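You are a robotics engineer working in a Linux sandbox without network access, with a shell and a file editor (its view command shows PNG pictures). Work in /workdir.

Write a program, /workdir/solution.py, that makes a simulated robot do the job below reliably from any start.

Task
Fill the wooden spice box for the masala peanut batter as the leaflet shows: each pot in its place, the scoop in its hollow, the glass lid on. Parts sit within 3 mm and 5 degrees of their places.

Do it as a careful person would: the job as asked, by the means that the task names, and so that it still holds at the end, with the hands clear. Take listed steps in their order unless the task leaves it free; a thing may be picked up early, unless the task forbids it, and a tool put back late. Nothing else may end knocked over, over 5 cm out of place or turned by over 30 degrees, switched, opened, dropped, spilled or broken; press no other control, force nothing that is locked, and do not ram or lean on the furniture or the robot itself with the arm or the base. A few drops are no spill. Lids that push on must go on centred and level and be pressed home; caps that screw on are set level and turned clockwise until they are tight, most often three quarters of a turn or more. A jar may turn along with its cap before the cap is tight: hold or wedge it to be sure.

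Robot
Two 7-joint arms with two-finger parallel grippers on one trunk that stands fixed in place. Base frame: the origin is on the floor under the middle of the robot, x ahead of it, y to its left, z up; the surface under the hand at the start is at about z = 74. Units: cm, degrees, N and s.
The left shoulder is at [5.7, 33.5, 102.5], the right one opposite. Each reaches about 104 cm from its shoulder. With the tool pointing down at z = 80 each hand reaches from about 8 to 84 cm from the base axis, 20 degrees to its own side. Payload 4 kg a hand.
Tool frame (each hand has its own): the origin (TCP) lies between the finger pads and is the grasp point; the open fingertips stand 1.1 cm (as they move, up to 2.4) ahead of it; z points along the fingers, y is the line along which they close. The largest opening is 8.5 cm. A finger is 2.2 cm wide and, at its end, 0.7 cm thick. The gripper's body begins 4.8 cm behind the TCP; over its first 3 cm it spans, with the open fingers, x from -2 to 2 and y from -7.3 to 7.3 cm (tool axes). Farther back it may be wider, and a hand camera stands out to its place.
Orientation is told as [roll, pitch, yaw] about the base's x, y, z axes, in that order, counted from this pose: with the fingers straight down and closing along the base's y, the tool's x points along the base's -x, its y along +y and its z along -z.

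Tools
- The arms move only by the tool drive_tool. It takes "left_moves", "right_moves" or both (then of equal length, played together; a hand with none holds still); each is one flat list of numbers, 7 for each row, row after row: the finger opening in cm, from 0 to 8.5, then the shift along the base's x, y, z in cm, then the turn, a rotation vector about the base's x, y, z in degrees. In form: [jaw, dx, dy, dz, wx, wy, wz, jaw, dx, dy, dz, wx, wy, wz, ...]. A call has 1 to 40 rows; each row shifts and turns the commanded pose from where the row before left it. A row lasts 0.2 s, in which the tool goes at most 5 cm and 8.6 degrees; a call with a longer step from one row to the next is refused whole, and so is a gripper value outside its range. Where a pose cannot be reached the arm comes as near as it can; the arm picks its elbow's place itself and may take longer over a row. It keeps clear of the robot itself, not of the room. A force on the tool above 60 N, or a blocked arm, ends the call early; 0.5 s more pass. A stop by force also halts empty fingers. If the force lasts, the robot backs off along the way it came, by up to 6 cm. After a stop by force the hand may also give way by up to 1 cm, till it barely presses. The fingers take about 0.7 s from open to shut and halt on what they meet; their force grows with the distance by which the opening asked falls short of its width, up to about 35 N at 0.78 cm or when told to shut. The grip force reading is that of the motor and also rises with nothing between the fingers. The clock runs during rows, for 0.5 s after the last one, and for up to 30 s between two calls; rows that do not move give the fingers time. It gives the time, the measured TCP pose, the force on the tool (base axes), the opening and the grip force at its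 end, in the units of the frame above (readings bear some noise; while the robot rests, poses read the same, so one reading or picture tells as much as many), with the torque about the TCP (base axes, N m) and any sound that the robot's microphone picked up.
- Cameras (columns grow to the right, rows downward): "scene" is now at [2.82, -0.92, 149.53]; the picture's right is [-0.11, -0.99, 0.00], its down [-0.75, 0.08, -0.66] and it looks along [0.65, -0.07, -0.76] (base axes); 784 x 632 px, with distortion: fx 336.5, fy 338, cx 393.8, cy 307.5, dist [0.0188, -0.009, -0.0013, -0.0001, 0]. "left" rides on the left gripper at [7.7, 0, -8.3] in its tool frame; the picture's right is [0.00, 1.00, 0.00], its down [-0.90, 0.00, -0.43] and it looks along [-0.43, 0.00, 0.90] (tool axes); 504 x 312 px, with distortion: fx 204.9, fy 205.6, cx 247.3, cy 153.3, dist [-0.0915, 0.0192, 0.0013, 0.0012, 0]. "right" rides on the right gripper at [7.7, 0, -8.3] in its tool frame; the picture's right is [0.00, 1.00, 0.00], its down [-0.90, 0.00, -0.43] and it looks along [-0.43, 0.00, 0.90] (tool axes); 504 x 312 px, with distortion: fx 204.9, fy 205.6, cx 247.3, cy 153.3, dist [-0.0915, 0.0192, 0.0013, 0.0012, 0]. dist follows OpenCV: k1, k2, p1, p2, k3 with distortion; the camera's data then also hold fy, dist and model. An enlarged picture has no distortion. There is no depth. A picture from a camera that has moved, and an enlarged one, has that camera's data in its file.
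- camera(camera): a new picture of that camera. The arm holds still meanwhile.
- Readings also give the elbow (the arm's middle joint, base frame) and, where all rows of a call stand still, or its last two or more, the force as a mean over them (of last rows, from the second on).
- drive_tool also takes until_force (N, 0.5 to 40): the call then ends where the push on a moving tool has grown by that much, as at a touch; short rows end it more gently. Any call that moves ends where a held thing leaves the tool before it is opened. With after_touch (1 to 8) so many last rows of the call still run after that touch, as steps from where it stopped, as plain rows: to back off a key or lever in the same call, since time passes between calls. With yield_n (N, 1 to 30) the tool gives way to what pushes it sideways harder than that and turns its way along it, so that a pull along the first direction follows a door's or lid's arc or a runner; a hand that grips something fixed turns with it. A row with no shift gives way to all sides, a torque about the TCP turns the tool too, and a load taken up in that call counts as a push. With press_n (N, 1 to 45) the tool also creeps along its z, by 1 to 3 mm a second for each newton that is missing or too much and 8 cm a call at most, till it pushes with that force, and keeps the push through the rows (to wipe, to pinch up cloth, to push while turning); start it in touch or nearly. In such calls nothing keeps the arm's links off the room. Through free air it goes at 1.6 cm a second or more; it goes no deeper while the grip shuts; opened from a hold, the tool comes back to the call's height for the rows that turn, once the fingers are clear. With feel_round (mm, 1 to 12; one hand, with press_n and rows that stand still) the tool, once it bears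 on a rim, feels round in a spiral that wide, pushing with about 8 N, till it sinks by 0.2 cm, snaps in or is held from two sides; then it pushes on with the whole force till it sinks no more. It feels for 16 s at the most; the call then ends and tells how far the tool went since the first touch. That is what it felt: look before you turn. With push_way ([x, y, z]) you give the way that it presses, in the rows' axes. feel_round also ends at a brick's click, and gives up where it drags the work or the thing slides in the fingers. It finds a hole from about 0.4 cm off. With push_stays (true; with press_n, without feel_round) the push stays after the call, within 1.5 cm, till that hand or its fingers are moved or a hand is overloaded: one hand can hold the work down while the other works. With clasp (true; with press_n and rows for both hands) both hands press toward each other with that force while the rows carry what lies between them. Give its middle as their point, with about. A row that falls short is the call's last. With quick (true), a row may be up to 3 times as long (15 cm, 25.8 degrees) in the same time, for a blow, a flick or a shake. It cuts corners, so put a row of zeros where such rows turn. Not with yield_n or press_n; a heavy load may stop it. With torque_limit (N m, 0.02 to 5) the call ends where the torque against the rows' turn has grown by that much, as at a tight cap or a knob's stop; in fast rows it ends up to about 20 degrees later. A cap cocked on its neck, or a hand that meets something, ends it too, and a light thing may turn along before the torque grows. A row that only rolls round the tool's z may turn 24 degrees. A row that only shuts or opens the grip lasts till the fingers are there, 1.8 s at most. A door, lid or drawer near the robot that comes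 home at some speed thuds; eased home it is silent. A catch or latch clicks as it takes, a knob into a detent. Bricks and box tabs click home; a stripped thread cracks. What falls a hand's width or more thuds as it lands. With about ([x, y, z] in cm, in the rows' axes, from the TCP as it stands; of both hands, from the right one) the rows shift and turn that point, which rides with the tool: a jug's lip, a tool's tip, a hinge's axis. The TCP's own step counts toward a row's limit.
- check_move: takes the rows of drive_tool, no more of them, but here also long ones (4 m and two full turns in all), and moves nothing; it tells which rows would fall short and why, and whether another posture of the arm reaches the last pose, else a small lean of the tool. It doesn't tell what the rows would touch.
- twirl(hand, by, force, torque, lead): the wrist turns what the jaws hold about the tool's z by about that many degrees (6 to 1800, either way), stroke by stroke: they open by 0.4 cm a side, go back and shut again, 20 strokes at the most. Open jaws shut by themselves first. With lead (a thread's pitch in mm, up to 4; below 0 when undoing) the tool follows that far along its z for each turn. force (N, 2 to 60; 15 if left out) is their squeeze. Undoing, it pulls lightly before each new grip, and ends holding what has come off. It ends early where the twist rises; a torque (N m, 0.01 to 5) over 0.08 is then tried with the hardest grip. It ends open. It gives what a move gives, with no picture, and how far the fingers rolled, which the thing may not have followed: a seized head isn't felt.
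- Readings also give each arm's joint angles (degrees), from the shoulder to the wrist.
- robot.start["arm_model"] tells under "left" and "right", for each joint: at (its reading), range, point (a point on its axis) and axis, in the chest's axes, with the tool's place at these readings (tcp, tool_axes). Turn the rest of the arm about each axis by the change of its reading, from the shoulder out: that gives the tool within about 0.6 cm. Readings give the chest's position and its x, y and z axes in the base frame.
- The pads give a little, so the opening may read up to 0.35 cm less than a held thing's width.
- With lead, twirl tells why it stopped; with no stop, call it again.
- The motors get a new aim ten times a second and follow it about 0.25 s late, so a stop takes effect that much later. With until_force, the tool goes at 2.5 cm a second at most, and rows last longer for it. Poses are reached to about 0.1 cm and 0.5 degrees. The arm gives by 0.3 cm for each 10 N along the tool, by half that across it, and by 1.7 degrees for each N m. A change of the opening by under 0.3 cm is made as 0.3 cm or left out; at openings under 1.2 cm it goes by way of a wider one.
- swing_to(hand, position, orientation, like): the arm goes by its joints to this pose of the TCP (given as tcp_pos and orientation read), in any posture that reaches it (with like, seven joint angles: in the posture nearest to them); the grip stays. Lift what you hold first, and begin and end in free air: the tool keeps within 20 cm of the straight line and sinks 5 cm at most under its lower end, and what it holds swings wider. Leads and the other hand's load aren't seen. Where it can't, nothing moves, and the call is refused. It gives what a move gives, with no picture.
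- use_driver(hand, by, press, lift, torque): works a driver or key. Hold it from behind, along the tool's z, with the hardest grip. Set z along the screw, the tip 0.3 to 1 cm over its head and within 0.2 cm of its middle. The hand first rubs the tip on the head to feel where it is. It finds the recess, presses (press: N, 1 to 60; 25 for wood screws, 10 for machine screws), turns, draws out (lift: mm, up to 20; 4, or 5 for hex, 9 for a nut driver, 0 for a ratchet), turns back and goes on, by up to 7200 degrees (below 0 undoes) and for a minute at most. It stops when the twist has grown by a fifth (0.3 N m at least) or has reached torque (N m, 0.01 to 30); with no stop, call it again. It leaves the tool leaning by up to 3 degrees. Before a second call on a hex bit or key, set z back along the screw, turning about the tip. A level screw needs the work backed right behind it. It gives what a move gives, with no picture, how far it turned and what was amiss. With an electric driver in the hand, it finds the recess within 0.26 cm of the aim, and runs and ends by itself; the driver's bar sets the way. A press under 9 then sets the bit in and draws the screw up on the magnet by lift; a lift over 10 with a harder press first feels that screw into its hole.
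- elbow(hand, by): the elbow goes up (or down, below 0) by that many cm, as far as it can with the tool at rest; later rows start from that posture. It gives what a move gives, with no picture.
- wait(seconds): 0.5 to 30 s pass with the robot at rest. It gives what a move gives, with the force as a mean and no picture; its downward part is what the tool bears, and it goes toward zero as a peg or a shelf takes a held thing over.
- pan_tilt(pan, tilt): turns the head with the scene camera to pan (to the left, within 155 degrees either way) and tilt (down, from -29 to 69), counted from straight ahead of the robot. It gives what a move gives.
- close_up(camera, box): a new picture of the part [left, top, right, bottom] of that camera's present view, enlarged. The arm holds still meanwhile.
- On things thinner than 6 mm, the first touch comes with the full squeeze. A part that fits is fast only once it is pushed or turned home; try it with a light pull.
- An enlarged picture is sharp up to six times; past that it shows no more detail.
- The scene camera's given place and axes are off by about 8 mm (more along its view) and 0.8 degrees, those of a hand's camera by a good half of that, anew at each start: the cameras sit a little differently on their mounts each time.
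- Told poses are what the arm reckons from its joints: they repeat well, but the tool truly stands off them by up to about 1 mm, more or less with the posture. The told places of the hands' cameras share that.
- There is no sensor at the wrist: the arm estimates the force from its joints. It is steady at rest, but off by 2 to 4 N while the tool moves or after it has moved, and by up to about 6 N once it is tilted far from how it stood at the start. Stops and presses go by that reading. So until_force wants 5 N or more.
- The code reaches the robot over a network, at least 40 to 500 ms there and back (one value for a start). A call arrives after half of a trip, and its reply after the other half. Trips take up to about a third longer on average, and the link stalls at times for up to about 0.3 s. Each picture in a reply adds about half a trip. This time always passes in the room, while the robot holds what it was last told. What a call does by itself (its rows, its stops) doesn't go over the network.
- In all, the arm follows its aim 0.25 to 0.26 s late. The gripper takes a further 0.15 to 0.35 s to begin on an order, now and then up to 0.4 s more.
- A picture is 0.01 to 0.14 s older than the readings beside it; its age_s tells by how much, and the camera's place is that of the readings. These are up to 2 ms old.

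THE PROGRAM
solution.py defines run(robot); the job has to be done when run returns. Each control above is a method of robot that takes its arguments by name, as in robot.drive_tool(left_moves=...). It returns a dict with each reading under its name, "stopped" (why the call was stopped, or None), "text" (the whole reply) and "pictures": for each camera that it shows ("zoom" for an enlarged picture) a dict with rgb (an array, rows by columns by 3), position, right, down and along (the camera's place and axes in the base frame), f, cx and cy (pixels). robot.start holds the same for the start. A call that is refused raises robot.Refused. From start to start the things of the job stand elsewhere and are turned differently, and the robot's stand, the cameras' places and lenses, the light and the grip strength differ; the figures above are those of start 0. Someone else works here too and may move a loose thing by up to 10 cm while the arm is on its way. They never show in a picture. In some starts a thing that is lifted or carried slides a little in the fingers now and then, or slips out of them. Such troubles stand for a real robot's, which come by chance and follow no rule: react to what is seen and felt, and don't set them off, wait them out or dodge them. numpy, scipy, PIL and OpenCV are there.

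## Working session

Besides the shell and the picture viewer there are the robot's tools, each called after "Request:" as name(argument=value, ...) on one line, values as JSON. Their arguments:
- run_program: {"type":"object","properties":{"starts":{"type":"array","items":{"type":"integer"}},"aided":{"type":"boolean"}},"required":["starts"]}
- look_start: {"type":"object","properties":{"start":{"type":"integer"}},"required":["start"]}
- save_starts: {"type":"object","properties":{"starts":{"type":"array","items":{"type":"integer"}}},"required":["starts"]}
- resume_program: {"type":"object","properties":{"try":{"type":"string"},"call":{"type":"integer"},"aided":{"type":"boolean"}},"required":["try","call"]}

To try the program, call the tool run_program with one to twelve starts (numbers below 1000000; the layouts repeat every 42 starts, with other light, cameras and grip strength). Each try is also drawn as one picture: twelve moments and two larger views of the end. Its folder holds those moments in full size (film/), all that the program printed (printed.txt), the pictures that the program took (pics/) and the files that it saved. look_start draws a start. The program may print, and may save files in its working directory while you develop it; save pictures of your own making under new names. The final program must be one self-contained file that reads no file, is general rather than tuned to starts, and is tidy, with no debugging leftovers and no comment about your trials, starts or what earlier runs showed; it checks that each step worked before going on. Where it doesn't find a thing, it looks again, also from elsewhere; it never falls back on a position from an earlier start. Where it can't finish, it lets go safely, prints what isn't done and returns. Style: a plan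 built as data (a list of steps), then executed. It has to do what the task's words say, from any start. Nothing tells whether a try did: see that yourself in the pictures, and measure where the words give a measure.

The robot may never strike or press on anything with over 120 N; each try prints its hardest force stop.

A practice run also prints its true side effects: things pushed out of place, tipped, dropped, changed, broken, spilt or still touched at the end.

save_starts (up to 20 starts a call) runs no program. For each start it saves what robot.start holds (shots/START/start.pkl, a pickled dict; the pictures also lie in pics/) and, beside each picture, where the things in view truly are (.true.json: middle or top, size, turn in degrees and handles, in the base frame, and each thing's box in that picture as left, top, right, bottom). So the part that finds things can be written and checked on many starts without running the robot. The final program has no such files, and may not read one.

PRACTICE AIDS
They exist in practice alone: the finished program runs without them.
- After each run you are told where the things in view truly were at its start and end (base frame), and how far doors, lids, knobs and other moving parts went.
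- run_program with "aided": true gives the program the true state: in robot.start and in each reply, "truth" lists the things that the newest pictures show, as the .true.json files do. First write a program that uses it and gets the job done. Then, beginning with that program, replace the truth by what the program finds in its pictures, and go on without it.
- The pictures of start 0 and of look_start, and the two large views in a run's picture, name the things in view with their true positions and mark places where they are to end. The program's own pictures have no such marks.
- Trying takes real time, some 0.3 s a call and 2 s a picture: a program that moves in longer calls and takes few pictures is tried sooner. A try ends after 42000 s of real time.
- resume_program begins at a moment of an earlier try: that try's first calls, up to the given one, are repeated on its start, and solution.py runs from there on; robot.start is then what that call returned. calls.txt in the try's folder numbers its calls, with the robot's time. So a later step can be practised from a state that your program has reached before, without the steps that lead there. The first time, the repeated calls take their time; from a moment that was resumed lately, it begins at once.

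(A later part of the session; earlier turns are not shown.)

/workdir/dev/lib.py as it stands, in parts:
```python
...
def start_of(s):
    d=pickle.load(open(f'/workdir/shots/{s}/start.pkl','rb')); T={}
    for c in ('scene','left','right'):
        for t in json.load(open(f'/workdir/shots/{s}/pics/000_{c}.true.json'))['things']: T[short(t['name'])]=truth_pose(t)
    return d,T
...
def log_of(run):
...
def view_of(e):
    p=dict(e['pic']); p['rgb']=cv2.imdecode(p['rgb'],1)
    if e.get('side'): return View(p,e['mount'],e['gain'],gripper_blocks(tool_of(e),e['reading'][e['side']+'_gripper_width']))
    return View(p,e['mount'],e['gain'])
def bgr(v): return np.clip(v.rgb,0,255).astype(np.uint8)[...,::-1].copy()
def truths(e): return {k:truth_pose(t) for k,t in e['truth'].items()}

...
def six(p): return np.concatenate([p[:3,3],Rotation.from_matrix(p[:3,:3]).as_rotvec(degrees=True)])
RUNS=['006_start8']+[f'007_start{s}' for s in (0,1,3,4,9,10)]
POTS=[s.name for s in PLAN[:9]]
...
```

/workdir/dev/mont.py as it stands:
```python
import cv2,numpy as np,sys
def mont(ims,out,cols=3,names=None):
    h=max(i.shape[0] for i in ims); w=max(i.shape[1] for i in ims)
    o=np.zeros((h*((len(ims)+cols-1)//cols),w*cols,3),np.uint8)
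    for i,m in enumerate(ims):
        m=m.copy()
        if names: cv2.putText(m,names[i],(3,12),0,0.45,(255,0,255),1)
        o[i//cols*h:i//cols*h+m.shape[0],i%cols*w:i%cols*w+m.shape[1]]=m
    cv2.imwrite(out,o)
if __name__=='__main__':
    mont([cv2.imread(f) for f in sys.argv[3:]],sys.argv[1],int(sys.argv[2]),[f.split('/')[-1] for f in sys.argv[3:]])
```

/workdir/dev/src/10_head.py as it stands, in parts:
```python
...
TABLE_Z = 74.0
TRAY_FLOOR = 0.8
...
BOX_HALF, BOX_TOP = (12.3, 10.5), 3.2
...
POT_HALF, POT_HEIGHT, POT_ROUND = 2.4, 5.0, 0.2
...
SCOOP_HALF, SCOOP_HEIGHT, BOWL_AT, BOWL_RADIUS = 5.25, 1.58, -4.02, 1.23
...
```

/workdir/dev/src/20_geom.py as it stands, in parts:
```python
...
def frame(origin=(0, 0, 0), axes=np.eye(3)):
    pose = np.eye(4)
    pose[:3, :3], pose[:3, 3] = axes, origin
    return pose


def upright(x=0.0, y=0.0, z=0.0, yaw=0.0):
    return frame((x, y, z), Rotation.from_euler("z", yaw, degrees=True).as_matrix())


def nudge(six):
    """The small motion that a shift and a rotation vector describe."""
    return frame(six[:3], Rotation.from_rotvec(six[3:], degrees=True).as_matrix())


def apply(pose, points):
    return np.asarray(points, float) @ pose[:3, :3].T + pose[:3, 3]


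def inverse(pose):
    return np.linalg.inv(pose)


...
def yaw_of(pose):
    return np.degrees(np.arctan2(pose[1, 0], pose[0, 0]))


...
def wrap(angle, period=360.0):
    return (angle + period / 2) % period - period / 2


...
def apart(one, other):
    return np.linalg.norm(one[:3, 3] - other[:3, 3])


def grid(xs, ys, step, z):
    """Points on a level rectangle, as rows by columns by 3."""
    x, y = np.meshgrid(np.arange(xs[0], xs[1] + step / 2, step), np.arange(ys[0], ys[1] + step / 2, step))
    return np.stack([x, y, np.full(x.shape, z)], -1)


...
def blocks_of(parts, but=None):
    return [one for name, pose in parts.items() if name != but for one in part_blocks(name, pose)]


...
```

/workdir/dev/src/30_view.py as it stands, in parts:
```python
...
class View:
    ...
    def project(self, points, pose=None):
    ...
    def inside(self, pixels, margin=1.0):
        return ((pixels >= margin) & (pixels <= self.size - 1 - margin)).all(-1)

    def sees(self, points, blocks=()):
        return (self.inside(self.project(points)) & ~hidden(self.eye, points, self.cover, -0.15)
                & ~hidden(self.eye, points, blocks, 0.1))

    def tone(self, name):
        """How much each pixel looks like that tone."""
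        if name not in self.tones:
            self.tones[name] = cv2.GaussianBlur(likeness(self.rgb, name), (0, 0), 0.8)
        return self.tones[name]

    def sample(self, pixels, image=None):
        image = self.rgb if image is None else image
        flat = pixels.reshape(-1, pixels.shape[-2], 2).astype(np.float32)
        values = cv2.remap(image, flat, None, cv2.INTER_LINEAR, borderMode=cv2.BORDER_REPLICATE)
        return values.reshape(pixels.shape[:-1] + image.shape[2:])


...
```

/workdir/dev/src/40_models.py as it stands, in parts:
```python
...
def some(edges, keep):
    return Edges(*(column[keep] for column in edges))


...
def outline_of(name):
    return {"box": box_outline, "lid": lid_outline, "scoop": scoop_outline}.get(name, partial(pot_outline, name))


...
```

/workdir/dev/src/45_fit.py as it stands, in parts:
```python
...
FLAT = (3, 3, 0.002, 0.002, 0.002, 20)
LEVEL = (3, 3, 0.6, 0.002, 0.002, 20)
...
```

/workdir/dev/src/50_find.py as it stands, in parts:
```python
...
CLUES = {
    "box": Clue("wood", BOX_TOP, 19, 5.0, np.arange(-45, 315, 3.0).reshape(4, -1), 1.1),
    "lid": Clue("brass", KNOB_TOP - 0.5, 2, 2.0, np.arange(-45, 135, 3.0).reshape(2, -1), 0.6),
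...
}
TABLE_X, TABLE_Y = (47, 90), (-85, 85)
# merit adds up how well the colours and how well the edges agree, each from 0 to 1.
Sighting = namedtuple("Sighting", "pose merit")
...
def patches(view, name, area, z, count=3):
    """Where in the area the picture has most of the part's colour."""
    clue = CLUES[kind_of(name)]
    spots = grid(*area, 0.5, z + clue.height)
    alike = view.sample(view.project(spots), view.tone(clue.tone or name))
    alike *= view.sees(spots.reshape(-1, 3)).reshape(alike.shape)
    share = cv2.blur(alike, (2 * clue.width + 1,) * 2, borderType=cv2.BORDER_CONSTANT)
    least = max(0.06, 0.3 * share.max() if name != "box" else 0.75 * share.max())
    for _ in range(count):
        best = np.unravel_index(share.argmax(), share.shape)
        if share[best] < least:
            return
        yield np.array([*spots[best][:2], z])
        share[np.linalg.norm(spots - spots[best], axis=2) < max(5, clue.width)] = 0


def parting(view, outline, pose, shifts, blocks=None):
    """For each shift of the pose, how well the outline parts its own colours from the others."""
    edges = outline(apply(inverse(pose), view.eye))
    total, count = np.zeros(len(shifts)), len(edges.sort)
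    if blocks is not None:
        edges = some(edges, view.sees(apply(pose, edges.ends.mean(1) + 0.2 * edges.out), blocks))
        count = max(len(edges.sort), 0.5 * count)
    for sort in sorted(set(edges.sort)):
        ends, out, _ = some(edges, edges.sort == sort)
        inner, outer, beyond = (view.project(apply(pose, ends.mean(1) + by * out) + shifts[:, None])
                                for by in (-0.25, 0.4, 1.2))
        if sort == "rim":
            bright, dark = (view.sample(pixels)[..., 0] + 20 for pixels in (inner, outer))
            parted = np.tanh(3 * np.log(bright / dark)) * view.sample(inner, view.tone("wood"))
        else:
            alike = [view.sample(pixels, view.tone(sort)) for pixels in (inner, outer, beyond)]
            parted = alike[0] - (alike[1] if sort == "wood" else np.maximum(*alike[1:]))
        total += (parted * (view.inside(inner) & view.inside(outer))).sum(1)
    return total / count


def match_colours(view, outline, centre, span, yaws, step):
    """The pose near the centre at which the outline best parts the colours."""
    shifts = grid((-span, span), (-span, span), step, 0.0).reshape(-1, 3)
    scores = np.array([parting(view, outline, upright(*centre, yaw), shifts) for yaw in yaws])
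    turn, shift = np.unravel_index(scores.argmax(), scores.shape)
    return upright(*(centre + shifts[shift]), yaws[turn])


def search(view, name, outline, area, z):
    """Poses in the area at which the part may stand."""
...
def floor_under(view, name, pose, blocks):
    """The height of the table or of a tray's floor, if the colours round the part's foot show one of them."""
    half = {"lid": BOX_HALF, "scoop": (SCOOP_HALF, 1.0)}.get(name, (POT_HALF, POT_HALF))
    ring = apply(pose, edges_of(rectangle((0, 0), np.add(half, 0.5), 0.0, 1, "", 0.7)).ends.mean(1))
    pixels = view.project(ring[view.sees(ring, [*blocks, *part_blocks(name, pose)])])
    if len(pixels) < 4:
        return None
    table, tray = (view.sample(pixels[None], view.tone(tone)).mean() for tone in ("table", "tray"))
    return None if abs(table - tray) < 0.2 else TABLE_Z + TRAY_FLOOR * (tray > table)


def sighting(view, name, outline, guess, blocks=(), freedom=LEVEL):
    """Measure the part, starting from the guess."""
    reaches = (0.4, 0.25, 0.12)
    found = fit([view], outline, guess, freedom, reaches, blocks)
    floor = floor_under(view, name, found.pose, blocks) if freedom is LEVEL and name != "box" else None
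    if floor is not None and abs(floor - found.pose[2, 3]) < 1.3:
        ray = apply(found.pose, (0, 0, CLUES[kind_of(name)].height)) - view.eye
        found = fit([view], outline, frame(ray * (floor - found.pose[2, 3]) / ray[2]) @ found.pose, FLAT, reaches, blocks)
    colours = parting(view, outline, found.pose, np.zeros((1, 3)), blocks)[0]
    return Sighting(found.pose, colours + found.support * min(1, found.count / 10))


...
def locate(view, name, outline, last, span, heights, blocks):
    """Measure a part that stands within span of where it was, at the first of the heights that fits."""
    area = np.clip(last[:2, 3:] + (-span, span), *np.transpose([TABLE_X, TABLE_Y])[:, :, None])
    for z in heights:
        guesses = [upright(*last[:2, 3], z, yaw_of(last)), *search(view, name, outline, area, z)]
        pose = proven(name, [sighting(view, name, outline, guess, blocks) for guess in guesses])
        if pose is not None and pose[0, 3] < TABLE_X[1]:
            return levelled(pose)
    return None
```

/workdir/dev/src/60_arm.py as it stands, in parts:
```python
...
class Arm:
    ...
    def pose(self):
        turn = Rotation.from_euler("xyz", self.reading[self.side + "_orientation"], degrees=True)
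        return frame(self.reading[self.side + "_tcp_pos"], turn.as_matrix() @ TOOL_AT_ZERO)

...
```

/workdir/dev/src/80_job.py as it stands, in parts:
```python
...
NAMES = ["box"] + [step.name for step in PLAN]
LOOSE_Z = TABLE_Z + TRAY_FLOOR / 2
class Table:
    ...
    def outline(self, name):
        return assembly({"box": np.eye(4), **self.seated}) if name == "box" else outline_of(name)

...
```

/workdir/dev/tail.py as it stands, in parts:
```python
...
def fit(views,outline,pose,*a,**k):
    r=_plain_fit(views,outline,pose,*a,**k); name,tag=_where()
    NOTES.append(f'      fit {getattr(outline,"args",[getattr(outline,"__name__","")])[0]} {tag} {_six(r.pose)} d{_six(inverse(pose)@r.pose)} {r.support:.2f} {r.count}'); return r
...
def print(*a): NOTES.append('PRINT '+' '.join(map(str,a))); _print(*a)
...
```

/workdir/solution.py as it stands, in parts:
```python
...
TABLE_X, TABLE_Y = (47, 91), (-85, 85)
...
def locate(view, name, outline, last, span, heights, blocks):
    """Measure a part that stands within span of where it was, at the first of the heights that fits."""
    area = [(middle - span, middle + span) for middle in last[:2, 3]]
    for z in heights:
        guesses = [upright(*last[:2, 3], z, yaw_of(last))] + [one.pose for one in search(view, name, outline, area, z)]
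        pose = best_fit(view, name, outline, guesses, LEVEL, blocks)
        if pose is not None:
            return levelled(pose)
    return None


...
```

```bash
cd /workdir/dev && cat > v3.py <<'E'
from lib import *
ims=[]
for run in ['008_start42','009_start87','009_start91','009_start86']:
    L=log_of(run); Z=[e for e in L if e['cam']=='zoom' and 'sweep' in e['tag']][:5]; T=start_of(int(run.split('start')[1])%42)[1]
    v=view_of(Z[2]); im=bgr(v)
    for g in search(v,'box',box_outline,(TABLE_X,(-18,18)),TABLE_Z):
        s=sighting(v,'box',box_outline,g,(),FLAT); print(run,six(inverse(T['box'])@g)[[0,1,5]],six(inverse(T['box'])@s.pose)[[0,1,5]],round(s.merit,2),parting(v,box_outline,s.pose,np.zeros((1,3)),()))
    ims.append(im)
mont(ims,'/workdir/pics/a.png',2)
E
python v3.py
```

```text
008_start42 [-1.7   0.35  1.  ] [-1.7   0.33  1.23] 0.91 [0.64]
008_start42 [-0.05 -1.45 91.  ] [ 0.1  -1.44 91.16] 0.8 [0.54]
008_start42 [  -5.      0.35 -179.  ] [  -4.89    0.27 -178.81] 0.64 [0.41]
008_start42 [ -0.05   2.15 -89.  ] [  0.03   2.25 -88.83] 0.83 [0.58]
009_start87 [ 0.78  6.96 -0.  ] [ 0.87  6.93 -0.03] 0.9 [0.44]
009_start87 [ 2.61  5.2  90.  ] [ 2.67  5.13 89.98] 0.85 [0.41]
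009_start87 [  -2.52    7.06 -180.  ] [ -2.34   6.93 179.94] 0.53 [0.23]
009_start87 [  2.52   1.89 -90.  ] [  2.66   1.94 -90.04] 1.36 [0.69]
009_start91 [0.21 0.52 0.  ] [0.31 0.48 0.34] 1.39 [0.72]
009_start91 [ 2.01 -1.46 90.  ] [ 2.11 -1.36 90.38] 1.21 [0.63]
009_start91 [  3.68   0.46 180.  ] [   3.91    0.46 -179.65] 1.1 [0.59]
009_start91 [  1.9    2.29 -90.  ] [  2.08   2.3  -89.57] 1.19 [0.63]
009_start86 [ 1.62  6.97 -0.  ] [1.66 6.84 0.04] 0.91 [0.42]
009_start86 [ 3.39  5.14 90.  ] [ 3.47  5.04 90.07] 0.85 [0.4]
009_start86 [  5.22   6.91 180.  ] [   5.25    6.84 -179.94] 0.77 [0.36]
009_start86 [  3.45   8.74 -90.  ] [  3.46   8.64 -89.94] 0.82 [0.39]
```

View /workdir/pics/a.png

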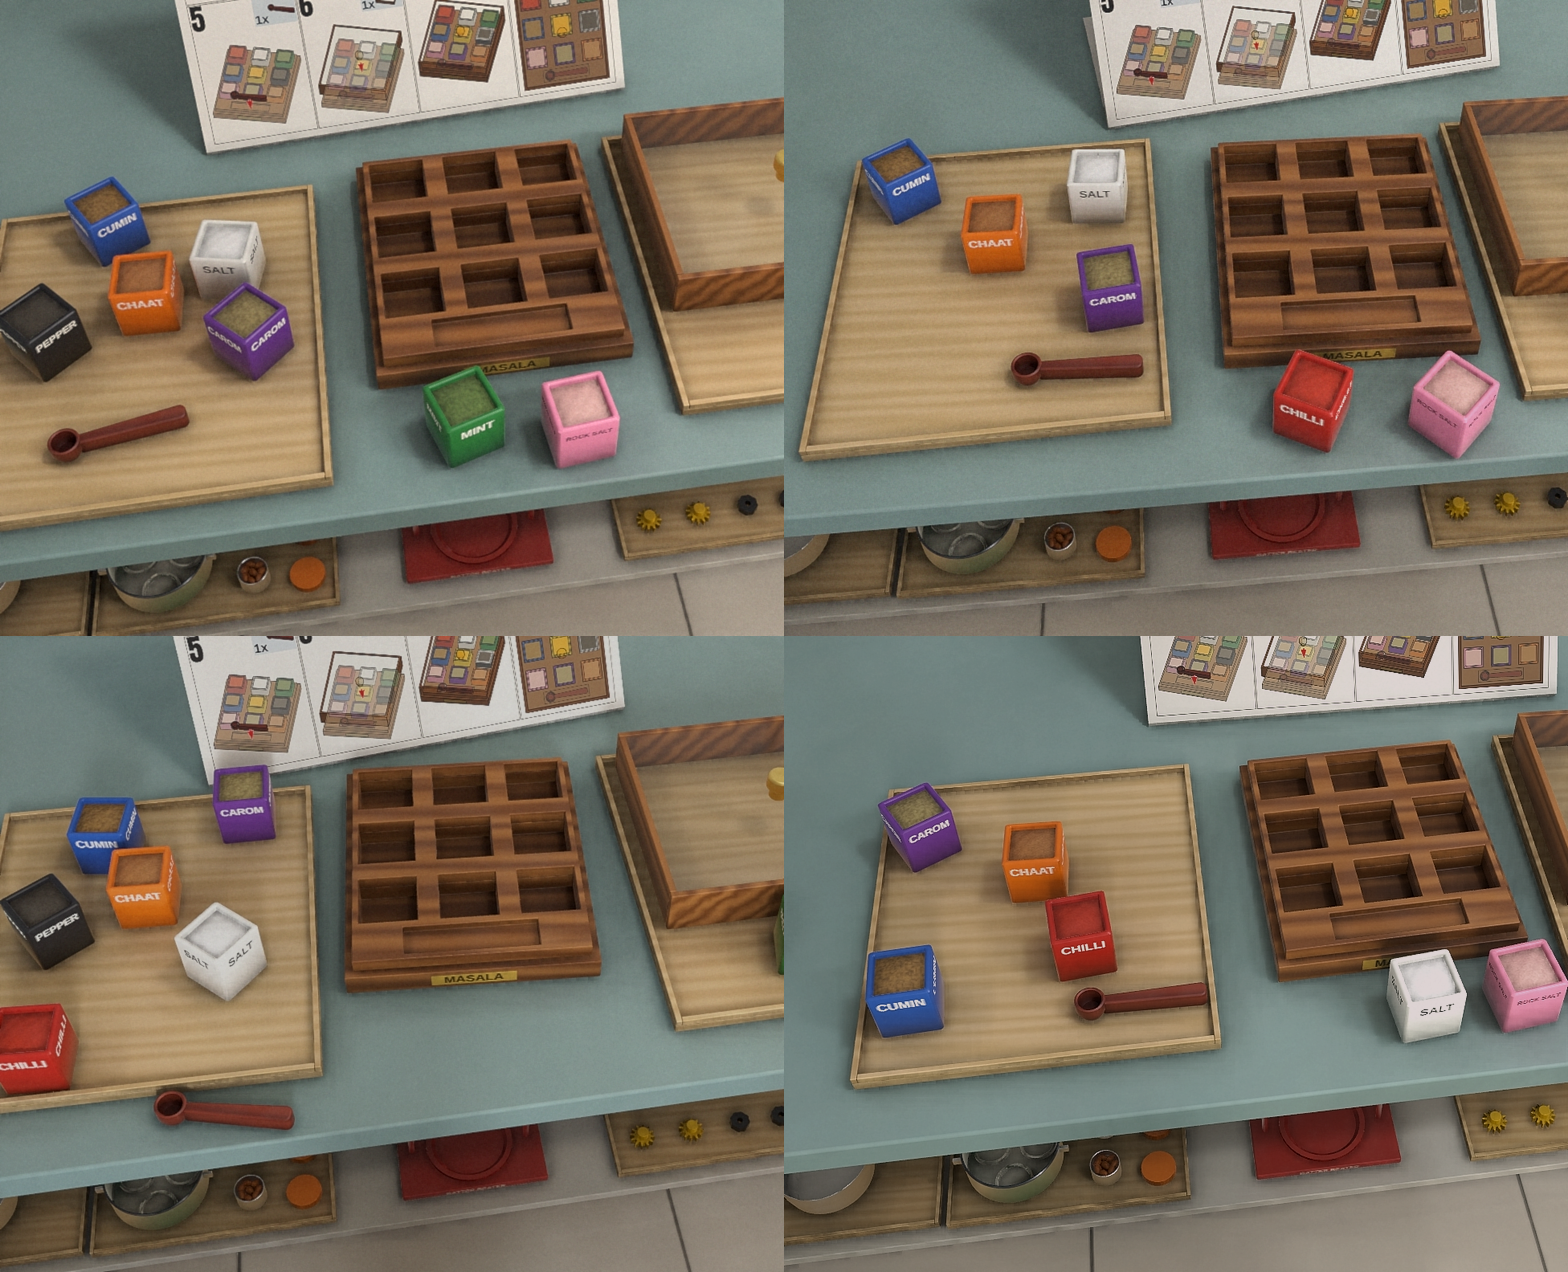

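```bash
cd /workdir/dev && cat > ed.py <<'E'
def sub(f,a,b):
    f='/workdir/dev/'+f
    s=open(f).read(); assert s.count(a)==1,(f,s.count(a),a); open(f,'w').write(s.replace(a,b))
E
python - <<'E'
from ed import sub
F='src/50_find.py'
sub(F,'''    spots = grid(*area, 0.5, z + clue.height)
''','''    low, high = np.transpose(area)
    spots = grid(*np.transpose([low - clue.width / 2, high + clue.width / 2]), 0.5, z + clue.height)
''')
sub(F,'''    least = max(0.06, 0.3 * share.max() if name != "box" else 0.75 * share.max())
''','''    share *= ((spots[..., :2] >= low) & (spots[..., :2] <= high)).all(2)
    least = max(0.06, 0.25 * share.max()) if name != "box" else max(0.2, 0.75 * share.max())
''')
sub(F,'BOX_TOP, 19, 5.0,','BOX_TOP, 19, 6.3,')
sub(F,'TABLE_X, TABLE_Y = (47, 90)','TABLE_X, TABLE_Y = (47, 89)')
sub(F,'''def parting(view, outline, pose, shifts, blocks=None):
    """For each shift of the pose, how well the outline parts its own colours from the others."""
    edges = outline(apply(inverse(pose), view.eye))
    total, count = np.zeros(len(shifts)), len(edges.sort)
    if blocks is not None:
        edges = some(edges, view.sees(apply(pose, edges.ends.mean(1) + 0.2 * edges.out), blocks))
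        count = max(len(edges.sort), 0.5 * count)
    for sort in sorted(set(edges.sort)):
        ends, out, _ = some(edges, edges.sort == sort)
        inner, outer, beyond = (view.project(apply(pose, ends.mean(1) + by * out) + shifts[:, None])
                                for by in (-0.25, 0.4, 1.2))
        if sort == "rim":
            bright, dark = (view.sample(pixels)[..., 0] + 20 for pixels in (inner, outer))
            parted = np.tanh(3 * np.log(bright / dark)) * view.sample(inner, view.tone("wood"))
        else:
            alike = [view.sample(pixels, view.tone(sort)) for pixels in (inner, outer, beyond)]
            parted = alike[0] - (alike[1] if sort == "wood" else np.maximum(*alike[1:]))
        total += (parted * (view.inside(inner) & view.inside(outer))).sum(1)
    return total / count
''','''def parting(view, edges, pose, shifts):
    """For each shift of the pose, how many of the edges part their own colour from the others."""
    total = np.zeros(len(shifts))
    for sort in sorted(set(edges.sort)):
        ends, out, _ = some(edges, edges.sort == sort)
        # The leaflet is white too, but it is wide.
        offsets = (-0.25, 0.4, 1.5, 3.0, 4.5) if sort == "white" else (-0.25, 0.4)
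        inner, *outer = (view.project(apply(pose, ends.mean(1) + by * out) + shifts[:, None]) for by in offsets)
        if sort == "rim":
            bright, dark = (view.sample(pixels)[..., 0] + 20 for pixels in (inner, outer[0]))
            parted = np.tanh(3 * np.log(bright / dark)) * view.sample(inner, view.tone("wood"))
        else:
            parted = view.sample(inner, view.tone(sort)) - np.max([view.sample(p, view.tone(sort)) for p in outer], 0)
        total += (parted * (view.inside(inner) & view.inside(outer[0]))).sum(1)
    return total
''')
sub(F,'''    scores = np.array([parting(view, outline, upright(*centre, yaw), shifts) for yaw in yaws])
    turn, shift = np.unravel_index(scores.argmax(), scores.shape)
''','''    scores = []
    for yaw in yaws:
        edges = outline(apply(inverse(upright(*centre, yaw)), view.eye))
        scores.append(parting(view, edges, upright(*centre, yaw), shifts) / len(edges.sort))
    turn, shift = np.unravel_index(np.argmax(scores), np.shape(scores))
''')
sub(F,'''    half = {"lid": BOX_HALF, "scoop": (SCOOP_HALF, 1.0)}.get(name, (POT_HALF, POT_HALF))
''','''    half = (SCOOP_HALF, 1.0) if name == "scoop" else (POT_HALF, POT_HALF)
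''')
sub(F,'''    table, tray = (view.sample(pixels[None], view.tone(tone)).mean() for tone in ("table", "tray"))
    return None if abs(table - tray) < 0.2 else TABLE_Z + TRAY_FLOOR * (tray > table)
''','''    table, tray, wood = (view.sample(pixels[None], view.tone(tone)).mean() for tone in ("table", "tray", "wood"))
    return None if abs(table - tray) < max(0.2, wood) else TABLE_Z + TRAY_FLOOR * (tray > table)
''')
sub(F,'''if freedom is LEVEL and name != "box" else None
    if floor is not None and abs(floor - found.pose[2, 3]) < 1.3:''','''if freedom is LEVEL and name not in ("box", "lid") else None
    if floor is not None and abs(floor - found.pose[2, 3]) < 2.0:''')
sub(F,'''    colours = parting(view, outline, found.pose, np.zeros((1, 3)), blocks)[0]
''','''    edges = outline(apply(inverse(found.pose), view.eye))
    seen = view.sees(apply(found.pose, edges.ends.mean(1) + 0.2 * edges.out), blocks)
    colours = parting(view, some(edges, seen), found.pose, np.zeros((1, 3)))[0] / max(seen.sum(), len(seen) / 2)
''')
E
cat > s3.py <<'E'
from lib import *
import time
from multiprocessing import Pool
def one(run):
    L=log_of(run); Z=[e for e in L if e['cam']=='zoom' and 'sweep' in e['tag']][:5]; T=truths(Z[-1]); out=[]; t=time.time()
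    if len(T)<12: T=start_of(int(run.split('start')[1])%42)[1]
    strips=[(view_of(e),(y-16 if y>-56 else -85,y+16 if y<56 else 85)) for e,y in zip(Z,range(-56,57,28))]
    for n in NAMES:
        z=TABLE_Z if n=='box' else LOOSE_Z; o=outline_of(n)
        F=[sighting(v,n,o,g) for v,ys in strips for g in search(v,n,o,(TABLE_X,ys),z)]
        per={'box':360,'lid':180,'scoop':360}.get(n,90)
        ok=lambda s: apart(s.pose,T[n])<4.5 and abs(wrap(yaw_of(s.pose)-yaw_of(T[n]),per))<46
        g=max([s for s in F if ok(s)],key=lambda s:s.merit,default=None); b=max([s for s in F if not ok(s)],key=lambda s:s.merit,default=None)
        out.append((n,g and g.merit,b and b.merit,b and b.pose[:2,3].round().tolist(),g and (g.pose-T[n])[:3,3],g and wrap(yaw_of(g.pose)-yaw_of(T[n]),per)))
        if n=='box' and g:
            tb=time.time()-t
            for v,_ in strips: v.pose=frame((T[n]-g.pose)[:3,3])@v.pose
    return run,out,(round(tb),round(time.time()-t))
runs=sys.argv[1:] or ['008_start42','008_start44']+[f'009_start{s}' for s in range(84,96)]
with Pool(2) as P:
    for run,out,t in P.imap(one,runs):
        print(run[4:],' '.join(f"{n[:3]} {g or 0:.2f}"+(f"/{b:.2f}{p}" if b and b>(g or 0)-.5 else '')+(f" E{np.linalg.norm(d):.1f}" if g and np.linalg.norm(d)>1 else '')+(f" Z{d[2]:.1f}" if g and abs(d[2])>.3 else '')+(f" Y{y:.0f}" if g and abs(y)>8 else '') for n,g,b,p,d,y in out),t)
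E
OMP_NUM_THREADS=1 python s3.py
```

```text
start42 box 1.63/1.63[74.0, -7.0] E1.6 Z-1.5 red 1.32 whi 1.36/1.32[93.0, 14.0] gre 1.94 blu 1.72 yel 1.86 E1.2 bla 1.67 pin 2.00 pur 1.52 ora 2.00 sco 1.83 lid 1.29 (6, 17)
start44 box 1.59/1.35[74.0, -16.0] E1.4 Z-1.3 red 1.78 whi 1.68 gre 1.96 blu 1.99 yel 1.88 bla 1.87 pin 1.90 pur 1.99 ora 1.99 sco 1.77 lid 1.30 (8, 18)
start84 box 1.53/1.48[73.0, -7.0] E1.2 red 1.56 whi 1.41/1.31[94.0, 14.0] gre 1.94 blu 1.81 yel 1.85 bla 1.63 pin 2.00 pur 1.80 ora 1.82 sco 1.55/1.19[58.0, 22.0] lid 1.20 E1.3 Z-1.0 (5, 16)
start85 box 1.65/1.40[75.0, -4.0] Z-0.5 red 1.44 whi 1.69 gre 1.99 blu 1.52 yel 1.46 bla 1.36/0.86[76.0, 88.0] pin 2.00 pur 2.00 ora 1.48 sco 1.75 lid 1.21 (6, 17)
start86 box 1.55/1.34[76.0, -17.0] E1.7 red 1.87 whi 1.89 gre 1.95 blu 2.00 yel 1.69 bla 1.87 pin 1.93 pur 1.99 ora 1.93 sco 1.72/1.31[58.0, 3.0] lid 1.09/0.64[73.0, -49.0] Z-0.4 (6, 14)
start87 box 1.68/1.44[74.0, -12.0] E1.0 red 1.69 whi 1.32 gre 1.70 blu 1.99 yel 1.74 bla 1.90 pin 2.00 pur 1.97 ora 2.00 sco 1.83 lid 1.20 Z-0.5 (6, 16)
start88 box 1.37/1.19[73.0, -5.0] E1.7 red 1.39 whi 2.00 gre 1.73 blu 1.96 yel 1.97 bla 1.78 pin 2.00 pur 2.00 ora 1.86 sco 1.54/1.11[72.0, 40.0] lid 1.14 (6, 17)
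start89 box 1.67/1.34[74.0, -14.0] E1.5 Z-0.9 red 1.80 whi 1.94 gre 1.61 blu 1.97 yel 1.86 bla 1.82 pin 1.99 pur 1.97 ora 1.44 sco 1.79 lid 1.23 (6, 16)
start90 box 1.60/1.32[76.0, -5.0] E1.7 red 1.33 whi 1.53/1.08[92.0, -14.0] gre 1.62 blu 1.95 E1.2 yel 1.66 bla 1.77 pin 1.55 pur 1.94 ora 1.50 sco 1.79 lid 0.98/0.61[75.0, -37.0] (7, 18)
start91 box 1.68/1.61[76.0, -6.0] E1.5 Z-0.8 red 1.43 whi 2.00 gre 1.99 blu 1.41 Z-0.5 yel 1.95 bla 1.84 pin 1.96 pur 1.99 ora 1.70 sco 1.75 lid 1.19 Z-0.3 (5, 17)
start92 box 1.68/1.39[73.0, -5.0] E1.5 red 1.72 whi 1.86 gre 1.60 blu 1.71 yel 1.91 bla 1.79 pin 1.40 pur 1.68 ora 1.68 sco 1.67/1.34[53.0, 1.0] lid 1.01/0.67[75.0, -38.0] Z-0.3 (5, 15)
start93 box 1.60/1.30[74.0, -18.0] E1.6 Z0.6 red 1.84 whi 1.93 gre 1.87 blu 1.99 yel 1.96 bla 1.90 pin 1.99 pur 1.95 ora 1.67 sco 1.76 lid 1.04/0.64[74.0, -49.0] (5, 15)
start94 box 1.69/1.66[76.0, -7.0] E1.1 red 1.90 whi 1.59/1.15[91.0, -23.0] gre 1.64 blu 1.54 yel 1.98 bla 1.82 pin 1.51 pur 1.68 ora 1.89 sco 1.72 lid 1.13/0.71[73.0, -40.0] Z-0.7 (6, 16)
start95 box 1.61/1.39[75.0, -17.0] E2.0 Z-0.9 red 1.68 whi 1.69 gre 1.91 blu 1.13 yel 1.92 bla 1.08/0.68[71.0, -79.0] pin 2.00 pur 2.00 ora 1.99 sco 1.77 lid 1.12/0.65[75.0, -48.0] Z-0.5 (8, 17)
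```

```bash
cd /workdir/dev && python - <<'E'
from ed import sub
F='src/50_find.py'
sub(F,'''    return Sighting(found.pose, colours + found.support * min(1, found.count / 10))
''','''    within_reach = TABLE_X[0] < found.pose[0, 3] < TABLE_X[1]
    return Sighting(found.pose, within_reach * (colours + found.support * min(1, found.count / 10)))
''')
sub(F,"if pose is not None and pose[0, 3] < TABLE_X[1]:","if pose is not None:")
E
cat > h1.py <<'E'
from lib import *
from multiprocessing import Pool
def one(run):
    rng=np.random.default_rng(1); L=log_of(run); R=[]; done=[]; txt=[]
    for side in('left','right'):
        C=[e for e in L if e['tag'].startswith('cal') and e['side']==side][:3]; T=truths(C[-1]); r=[]
        for g in search(view_of(C[1]),'box',box_outline,T['box'][:2,3:]+(-15,15),TABLE_Z):
            f=fit([view_of(e) for e in C],box_outline,g,(3,3,.05,.002,.002,20),(.9,.6,.4,.25,.12),mount_freedom=(.4,)*6)
            r.append((round(wrap(yaw_of(f.pose)-yaw_of(T['box']))),round(f.support,2)))
        txt.append(f'{run} {side} {r}')
    for i,e in enumerate(L):
        if e['tag']=='placed': done.append(e['name'])
        if e['tag'] not in('hover','open') or e['cam']=='zoom': continue
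        v=view_of(e); T={k:p for k,p in truths(e).items() if 'tray' not in k}; n=e['name']
        P={k:(upright(*(p[:2,3]+rng.normal(0,.4,2)),p[2,3],yaw_of(p)+rng.normal(0,3)) if k not in done+['box'] else p) for k,p in T.items()}
        for k in T:
            if k in done or k=='box' or (k!=n and(k=='lid' or apart(T[k],T[n])>14 or e['tag']=='open')): continue
            bl=blocks_of(P,but=k) if k!='lid' else (); o=outline_of(k); span=14 if k==n else 4
            area=np.clip(P[k][:2,3:]+(-span,span),*np.transpose([TABLE_X,TABLE_Y])[:,:,None])
            G=[T[k]@nudge([.1,.1,.1,0,0,1])] if e['tag']=='open' else [P[k],*search(v,k,o,area,P[k][2,3])]
            S=[sighting(v,k,o,g,bl) for g in G]; per={'lid':180,'scoop':360}.get(k,90)
            for s in S:
                R.append((run,i,e['tag'] if k==n else 'neigh',k,s.merit,apart(s.pose,T[k]),abs(wrap(yaw_of(s.pose)-yaw_of(T[k]),per)),s is max(S,key=lambda s:s.merit)))
    return R,txt
with Pool(2) as P: out=P.map(one,RUNS)
R=[r for o in out for r in o[0]]; print('\n'.join(t for o in out for t in o[1]))
for tag in('hover','open','neigh'):
  for kind,names in(('pot',[p for p in POTS if p!='black']),('black',['black']),('scoop',['scoop']),('lid',['lid'])):
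    B=[r for r in R if r[2]==tag and r[3] in names and r[7]]
    if not B: continue
    ok=[r for r in B if r[5]<.5 and r[6]<4]; far=[r[4] for r in R if r[2]==tag and r[3] in names and r[5]>2]
    print(tag,kind,len(B),'ok',len(ok),'merit',np.percentile([r[4] for r in ok],[0,5,50]),'err',np.percentile([r[5] for r in ok],[50,95]),'far',np.percentile(far or [0],[95,100]))
    for r in B:
        if r not in ok and (tag!='neigh' or r[4]>.9): print('    ',r[:4],np.round(r[4:7],2))
E
OMP_NUM_THREADS=1 python h1.py
```

```text
006_start8 left [(-1, np.float64(0.94)), (89, np.float64(0.69)), (179, np.float64(0.67)), (-91, np.float64(0.7))]
006_start8 right [(0, np.float64(0.92)), (90, np.float64(0.67)), (179, np.float64(0.66)), (-90, np.float64(0.69))]
007_start0 left [(1, np.float64(0.94)), (90, np.float64(0.68)), (-179, np.float64(0.68)), (-89, np.float64(0.69))]
007_start0 right [(0, np.float64(0.93)), (90, np.float64(0.69)), (-180, np.float64(0.67)), (-90, np.float64(0.69))]
007_start1 left [(1, np.float64(0.94)), (91, np.float64(0.68)), (-179, np.float64(0.68)), (-89, np.float64(0.71))]
007_start1 right [(0, np.float64(0.91)), (90, np.float64(0.66)), (-180, np.float64(0.65)), (-90, np.float64(0.67))]
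007_start3 left [(0, np.float64(0.93)), (90, np.float64(0.67)), (-180, np.float64(0.68)), (-90, np.float64(0.69))]
007_start3 right [(0, np.float64(0.93)), (90, np.float64(0.69)), (180, np.float64(0.67)), (-90, np.float64(0.68))]
007_start4 left [(0, np.float64(0.92)), (90, np.float64(0.67)), (180, np.float64(0.67)), (-90, np.float64(0.69))]
007_start4 right [(-1, np.float64(0.92)), (89, np.float64(0.67)), (180, np.float64(0.66)), (-91, np.float64(0.68))]
007_start9 left [(0, np.float64(0.92)), (90, np.float64(0.68)), (180, np.float64(0.65)), (-90, np.float64(0.67))]
007_start9 right [(-1, np.float64(0.91)), (89, np.float64(0.7)), (179, np.float64(0.65)), (-91, np.float64(0.67))]
007_start10 left [(0, np.float64(0.93)), (90, np.float64(0.67)), (180, np.float64(0.67)), (-90, np.float64(0.7))]
007_start10 right [(0, np.float64(0.92)), (90, np.float64(0.67)), (-180, np.float64(0.65)), (-90, np.float64(0.68))]
hover pot 51 ok 51 merit [1.8  1.87 1.99] err [0.12 0.21] far [0.45 0.49]
hover black 6 ok 6 merit [1.82 1.83 1.91] err [0.15 0.2 ] far [0.77 0.82]
hover scoop 7 ok 7 merit [1.69 1.71 1.82] err [0.08 0.2 ] far [0. 0.]
hover lid 6 ok 6 merit [1.12 1.15 1.28] err [0.13 0.24] far [0. 0.]
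open pot 51 ok 51 merit [1.2  1.53 1.95] err [0.11 0.2 ] far [0. 0.]
open black 6 ok 6 merit [1.58 1.61 1.91] err [0.14 0.19] far [0. 0.]
open scoop 7 ok 7 merit [1.65 1.67 1.75] err [0.11 0.2 ] far [0. 0.]
open lid 6 ok 6 merit [1.12 1.14 1.26] err [0.15 0.19] far [0. 0.]
neigh pot 38 ok 34 merit [0.   0.83 1.65] err [0.14 0.32] far [0.62 0.63]
     ('007_start0', 20, 'neigh', 'purple') [1.22 0.61 0.79]
     ('007_start3', 20, 'neigh', 'purple') [1.27 1.13 6.4 ]
     ('007_start4', 13, 'neigh', 'orange') [1.33 0.53 1.01]
neigh black 4 ok 1 merit [1.04 1.04 1.04] err [0.2 0.2] far [0.8  0.83]
neigh scoop 8 ok 7 merit [0.   0.39 1.64] err [0.17 0.24] far [1.21 1.21]
     ('007_start3', 62, 'neigh', 'scoop') [  1.04   0.07 173.87]
```

```bash
cd /workdir && for r in 008_start42 008_start44; do awk '/PIC.*scoop reach_for/{f=1} f' runs/$r/notes.txt | grep -v "best_fit<locate" | cut -c1-190 | head -58; echo; done | head -90
```

```text
332 PIC 110 left scoop reach_for
334 drive l 2 move<reach_for 529.4 [57.64, 22.66, 86.51] [-0.3, 20.0, 100.9] w 3.81 0.1 F [0.1, -0.7, 1.5]  
335 drive l 19 feel<take 533.8 [57.66, 22.68, 77.99] [-0.2, 20.0, 100.4] w 3.81 0.0 F [-0.6, 0.4, 1.9]  
336 PIC 111 left scoop take
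      fit scoop_outline best_fit<take [57.86, 21.44, 74.76, -0.0, 0.0, -79.25] d[0.01, -0.04, 0.03, -0.0, -0.0, 0.04] 0.93 28
337 drive l 3 set_jaw<take 535.8 [57.67, 22.68, 77.98] [-0.2, 20.0, 100.4] w 1.12 24.9 F [-0.7, 0.3, 2.0]  
338 drive l 7 move<take 537.8 [57.64, 22.68, 85.66] [0.1, 19.9, 100.6] w 1.12 24.9 F [0.5, 1.7, 0.1]  
339 drive l 14 move<insert 541.5 [62.69, -7.9, 85.64] [0.2, 19.8, 90.8] w 1.12 24.9 F [-1.6, 0.1, 1.3]  
340 PIC 112 left scoop align<insert
341 PIC 113 zoom scoop measure_hold<align<insert
      fit scoop_outline measure_hold<align<insert [62.66, -9.14, 82.33, 0.15, 0.55, -89.04] d[0.06, -0.03, 0.08, -0.07, 0.25, 0.23] 0.95 21
      fit scoop_outline measure_hold<align<insert [62.66, -9.15, 82.39, -0.29, 0.21, -89.0] d[0.07, -0.03, 0.13, -0.13, -0.25, 0.27] 0.86 18
      fit outline align<insert [72.33, -8.97, 73.99, -0.0, -0.09, 0.58] d[-0.02, -0.0, -0.02, -0.0, -0.09, -0.18] 0.74 90
342 drive l 2 move<insert 543.0 [62.7, -7.79, 85.55] [-0.3, 20.4, 90.6] w 1.12 24.9 F [-0.8, 0.2, 1.1]  
343 drive l 10 feel<insert 545.6 [62.71, -7.84, 81.13] [-0.2, 20.3, 90.1] w 1.12 24.8 F [-1.4, 0.2, 1.4]  
344 PIC 114 left scoop align<insert
345 PIC 115 zoom scoop measure_hold<align<insert
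      fit scoop_outline measure_hold<align<insert [62.69, -9.15, 77.91, 0.06, 0.03, -89.26] d[0.04, -0.01, 0.08, -0.1, 0.11, 0.34] 0.90 18
      fit scoop_outline measure_hold<align<insert [62.69, -9.16, 77.95, -0.36, -0.24, -89.5] d[0.05, -0.0, 0.11, -0.19, -0.33, 0.11] 0.85 17
      fit outline align<insert [72.33, -8.98, 73.94, 0.12, -0.05, 0.35] d[-0.0, -0.01, -0.05, 0.12, -0.05, -0.23] 0.69 58
346 drive l 2 move<insert 547.1 [62.73, -7.7, 81.06] [-0.2, 20.3, 90.1] w 1.12 24.5 F [-0.6, 1.2, 1.7]  
347 drive l 7 feel<insert 549.4 [62.78, -7.8, 79.77] [-0.3, 20.4, 89.6] w 1.12 25.4 F [-1.4, 0.8, 3.0] stopped in row 7 (left hand): the force on the tool changed by as much 
348 drive l 3 set_jaw<release 551.0 [62.73, -7.75, 79.79] [-0.3, 20.3, 89.6] w 1.89 0.0 F [-1.7, 0.2, 2.5]  
349 drive l 8 rise<release 553.2 [62.79, -7.8, 88.29] [-0.3, 20.4, 89.6] w 1.89 0.1 F [-1.9, 0.9, -0.2]  
350 drive l 3 set_jaw 555.2 [62.79, -7.79, 88.27] [-0.3, 20.4, 89.6] w 8.51 0.1 F [-1.9, 0.9, -0.1]  
351 PIC 116 left scoop is_home
      fit outline is_home [72.35, -8.98, 74.0, -0.01, -0.01, 0.7] d[0.01, 0.0, 0.06, -0.01, -0.01, 0.35] 0.68 97
      fit scoop_outline best_fit<is_home [62.77, -9.04, 76.6, 0.0, 0.0, -89.54] d[-0.06, 0.03, 0.0, 0.0, 0.0, -0.24] 0.83 19
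352 check right hand would fall short: row 6 (row 6: the arm would meet the other arm; short by 4.5 cm and 0.0 degrees; no clear posture reaches the last pose from here; it does with the too
353 check right hand would fall short: row 6 (row 6: the arm would meet the other arm; short by 1.3 cm and 0.0 degrees; no clear posture reaches the last pose from here; it does with the too
355 drive l 10 go_to_rest<clear_for<reach_for 558.5 [49.37, 1.89, 97.03] [0.0, 10.0, 144.3] w 8.51 0.1 F [0.1, 0.7, 1.0]  
356 swing l 0 go_to_rest<clear_for<reach_for 561.3 [41.95, 54.02, 104.03] [0.0, 5.0, -154.9] w 8.51 0.1 F [0.9, -0.7, 0.2]  
357 drive r 14 move<reach_for 564.7 [74.44, -35.27, 88.62] [0.0, 19.8, 151.0] w 5.52 0.0 F [0.3, -1.6, 2.2]  
358 PIC 117 right lid reach_for
360 drive r 2 move<reach_for 566.5 [73.62, -35.73, 89.03] [-0.1, 19.9, 150.0] w 5.52 0.1 F [0.1, -1.2, 1.0]  
361 drive r 16 feel<take 570.3 [73.63, -35.73, 82.02] [0.0, 19.9, 150.0] w 5.52 0.1 F [0.0, 0.0, 2.1]  
362 PIC 118 right lid take
      fit lid_outline best_fit<take [74.1, -35.94, 74.74, 0.0, -0.0, -90.29] d[0.01, -0.01, -0.04, 0.0, 0.0, -0.08] 0.60 33
363 drive r 3 set_jaw<take 572.3 [73.61, -35.69, 82.03] [-0.1, 19.8, 150.0] w 2.37 23.7 F [-0.5, 1.4, 2.7]  
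364 drive r 7 move<take 574.3 [73.66, -35.78, 89.56] [0.0, 19.8, 150.0] w 2.37 23.4 F [0.3, -1.5, -2.9]  
365 drive r 16 move<insert 578.1 [72.05, -9.42, 89.5] [-0.3, 20.3, -120.1] w 2.37 23.1 F [-1.2, -1.4, -2.9]  
366 PIC 119 right lid align<insert
      fit lid_outline measure_hold<align<insert [72.26, -8.82, 82.25, 1.21, -0.22, -0.63] d[-0.02, 0.12, -0.01, 0.81, -0.32, -0.63] 0.64 37
      fit lid_outline measure_hold<align<insert [72.25, -8.83, 82.25, 1.26, -0.34, -0.6] d[-0.03, 0.12, -0.01, 0.86, -0.43, -0.61] 0.67 39
      fit outline align<insert [72.22, -8.81, 74.17, 0.01, 0.03, -0.0] d[-0.11, 0.17, 0.23, 0.01, 0.03, -0.36] 0.39 55
367 drive r 2 move<insert 579.5 [71.96, -9.24, 89.8] [0.1, 19.3, -119.5] w 2.37 23.5 F [1.1, -0.9, -3.2]  
368 drive r 10 feel<insert 582.2 [71.99, -9.27, 85.24] [0.1, 19.3, -119.5] w 2.37 23.3 F [-0.9, -0.3, -1.3]  
369 PIC 120 right lid align<insert
      fit lid_outline measure_hold<align<insert [72.15, -8.88, 77.95, -0.33, 0.3, -0.1] d[-0.03, -0.07, -0.03, -0.48, 0.35, 0.07] 0.48 28
      fit lid_outline measure_hold<align<insert [72.15, -8.88, 77.95, -0.33, 0.29, -0.1] d[-0.03, -0.07, -0.03, -0.48, 0.34, 0.07] 0.48 28
      fit outline align<insert [72.21, -8.8, 74.09, 0.08, 0.08, -0.05] d[-0.01, 0.01, -0.08, 0.08, 0.08, -0.04] 0.42 51
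370 drive r 2 move<insert 583.6 [72.01, -9.22, 85.27] [0.3, 19.6, -119.4] w 2.37 23.5 F [-0.2, 0.2, -3.5]  
371 drive r 9 feel<insert 586.2 [72.05, -9.19, 83.27] [0.3, 19.6, -119.3] w 2.37 23.5 F [-0.2, 1.4, -0.8] stopped in row 9 (right hand): the force on the tool changed by as muc 
372 drive r 3 set_jaw<release 587.8 [71.98, -9.23, 83.25] [0.3, 19.6, -119.3] w 3.12 0.1 F [1.4, -0.5, 1.1]  
373 drive r 7 rise<release 589.8 [71.97, -9.21, 90.3] [0.3, 19.6, -119.3] w 3.12 0.1 F [-1.8, 0.3, -0.8]  
374 drive r 3 set_jaw 592.0 [71.96, -9.22, 90.26] [0.3, 19.6, -119.3] w 8.51 0.0 F [-1.9, 0.4, -0.7]  
375 PIC 121 right lid is_home
      fit outline is_home [72.21, -8.79, 74.1, 0.02, 0.03, -0.2] d[0.0, 0.01, 0.01, 0.02, 0.03, -0.15] 0.39 62

278 PIC 87 right scoop reach_for
280 drive r 2 move<reach_for 449.6 [58.22, 2.62, 86.75] [-0.1, 20.0, -89.9] w 3.77 0.1 F [-0.5, 0.1, -1.1]  
281 drive r 19 feel<take 454.0 [58.17, 2.57, 78.13] [-0.2, 20.0, -89.9] w 3.77 0.0 F [0.0, 0.1, -1.0]  
282 PIC 88 right scoop take
      fit scoop_outline best_fit<take [58.22, 2.96, 74.88, 0.0, 0.0, -89.7] d[0.0, 0.02, 0.06, 0.0, 0.0, 0.36] 0.91 30
283 drive r 3 set_jaw<take 455.9 [58.2, 2.55, 78.17] [-0.1, 20.0, -89.9] w 1.12 28.5 F [0.1, 0.1, -0.8]  
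284 drive r 7 move<take 457.9 [58.22, 2.6, 85.68] [-0.1, 20.0, -89.8] w 1.12 29.3 F [-0.3, -2.5, 0.4]  
285 drive r 11 move<insert 460.7 [62.48, -19.22, 85.65] [0.0, 19.9, -88.2] w 1.12 28.2 F [-0.6, -0.6, 0.0]  
286 PIC 89 right scoop align<insert
287 PIC 90 zoom scoop measure_hold<align<insert
      fit scoop_outline measure_hold<align<insert [62.51, -18.84, 82.34, 0.13, -0.0, -87.71] d[0.01, 0.05, 0.07, 0.08, 0.18, 0.49] 0.85 28
      fit scoop_outline measure_hold<align<insert [62.52, -18.84, 82.37, 0.47, 0.08, -87.76] d[0.01, 0.05, 0.1, 0.26, 0.45, 0.44] 0.85 28
      fit outline align<insert [72.04, -18.5, 74.07, 0.05, 0.04, 2.0] d[-0.04, 0.03, -0.0, 0.06, 0.03, -0.08] 0.70 82
288 drive r 2 move<insert 462.0 [62.43, -19.19, 85.61] [0.0, 19.9, -88.7] w 1.12 28.7 F [-0.7, -1.4, -0.5]  
289 drive r 10 feel<insert 464.6 [62.42, -19.18, 81.26] [0.0, 19.9, -88.7] w 1.12 28.5 F [0.4, -0.8, -1.3]  
290 PIC 91 right scoop align<insert
291 PIC 92 zoom scoop measure_hold<align<insert
      fit scoop_outline measure_hold<align<insert [62.47, -18.75, 78.02, 0.62, 0.24, -88.46] d[-0.05, 0.02, 0.07, 0.17, 0.47, -0.25] 0.73 24
      fit scoop_outline measure_hold<align<insert [62.48, -18.76, 78.01, 0.84, -0.06, -88.48] d[-0.04, 0.02, 0.06, 0.5, 0.41, -0.27] 0.76 25
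      fit outline align<insert [72.05, -18.47, 74.09, 0.01, -0.02, 1.71] d[0.01, 0.03, 0.03, 0.01, -0.02, -0.28] 0.64 49
292 drive r 2 move<insert 466.0 [62.42, -19.14, 81.3] [0.0, 19.3, -88.1] w 1.12 29.1 F [0.5, 0.1, -1.4]  
293 drive r 7 feel<insert 468.2 [62.45, -19.16, 79.95] [-0.1, 19.4, -88.7] w 1.12 29.3 F [1.0, 0.2, 0.1] stopped in row 7 (right hand): the force on the tool changed by as muc 
294 drive r 3 set_jaw<release 470.0 [62.41, -19.15, 79.95] [-0.1, 19.4, -88.7] w 1.88 0.1 F [-0.4, 0.3, -0.8]  
295 drive r 8 rise<release 472.2 [62.38, -19.16, 88.46] [-0.1, 19.4, -88.7] w 1.88 0.1 F [-1.2, -0.6, -0.4]  
296 drive r 3 set_jaw 474.6 [62.37, -19.16, 88.44] [-0.1, 19.4, -88.7] w 8.53 0.1 F [-1.2, -0.6, -0.3]  
297 PIC 93 right scoop is_home
      fit outline is_home [72.07, -18.47, 74.05, 0.03, -0.01, 1.95] d[0.02, -0.0, -0.05, 0.03, -0.01, 0.23] 0.74 106
      fit scoop_outline best_fit<is_home [62.45, -18.76, 76.65, 0.0, 0.0, -88.54] d[-0.04, -0.03, 0.0, -0.0, 0.0, -0.48] 0.72 18
299 drive r 11 move<reach_for 477.8 [74.58, -46.74, 88.7] [-0.1, 20.1, -135.9] w 5.52 0.1 F [-0.1, -2.1, -1.1]  
300 PIC 94 right lid reach_for
302 drive r 2 move<reach_for 479.4 [73.74, -46.91, 88.97] [0.0, 20.1, -136.4] w 5.52 0.1 F [-0.2, -1.2, -1.0]  
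```

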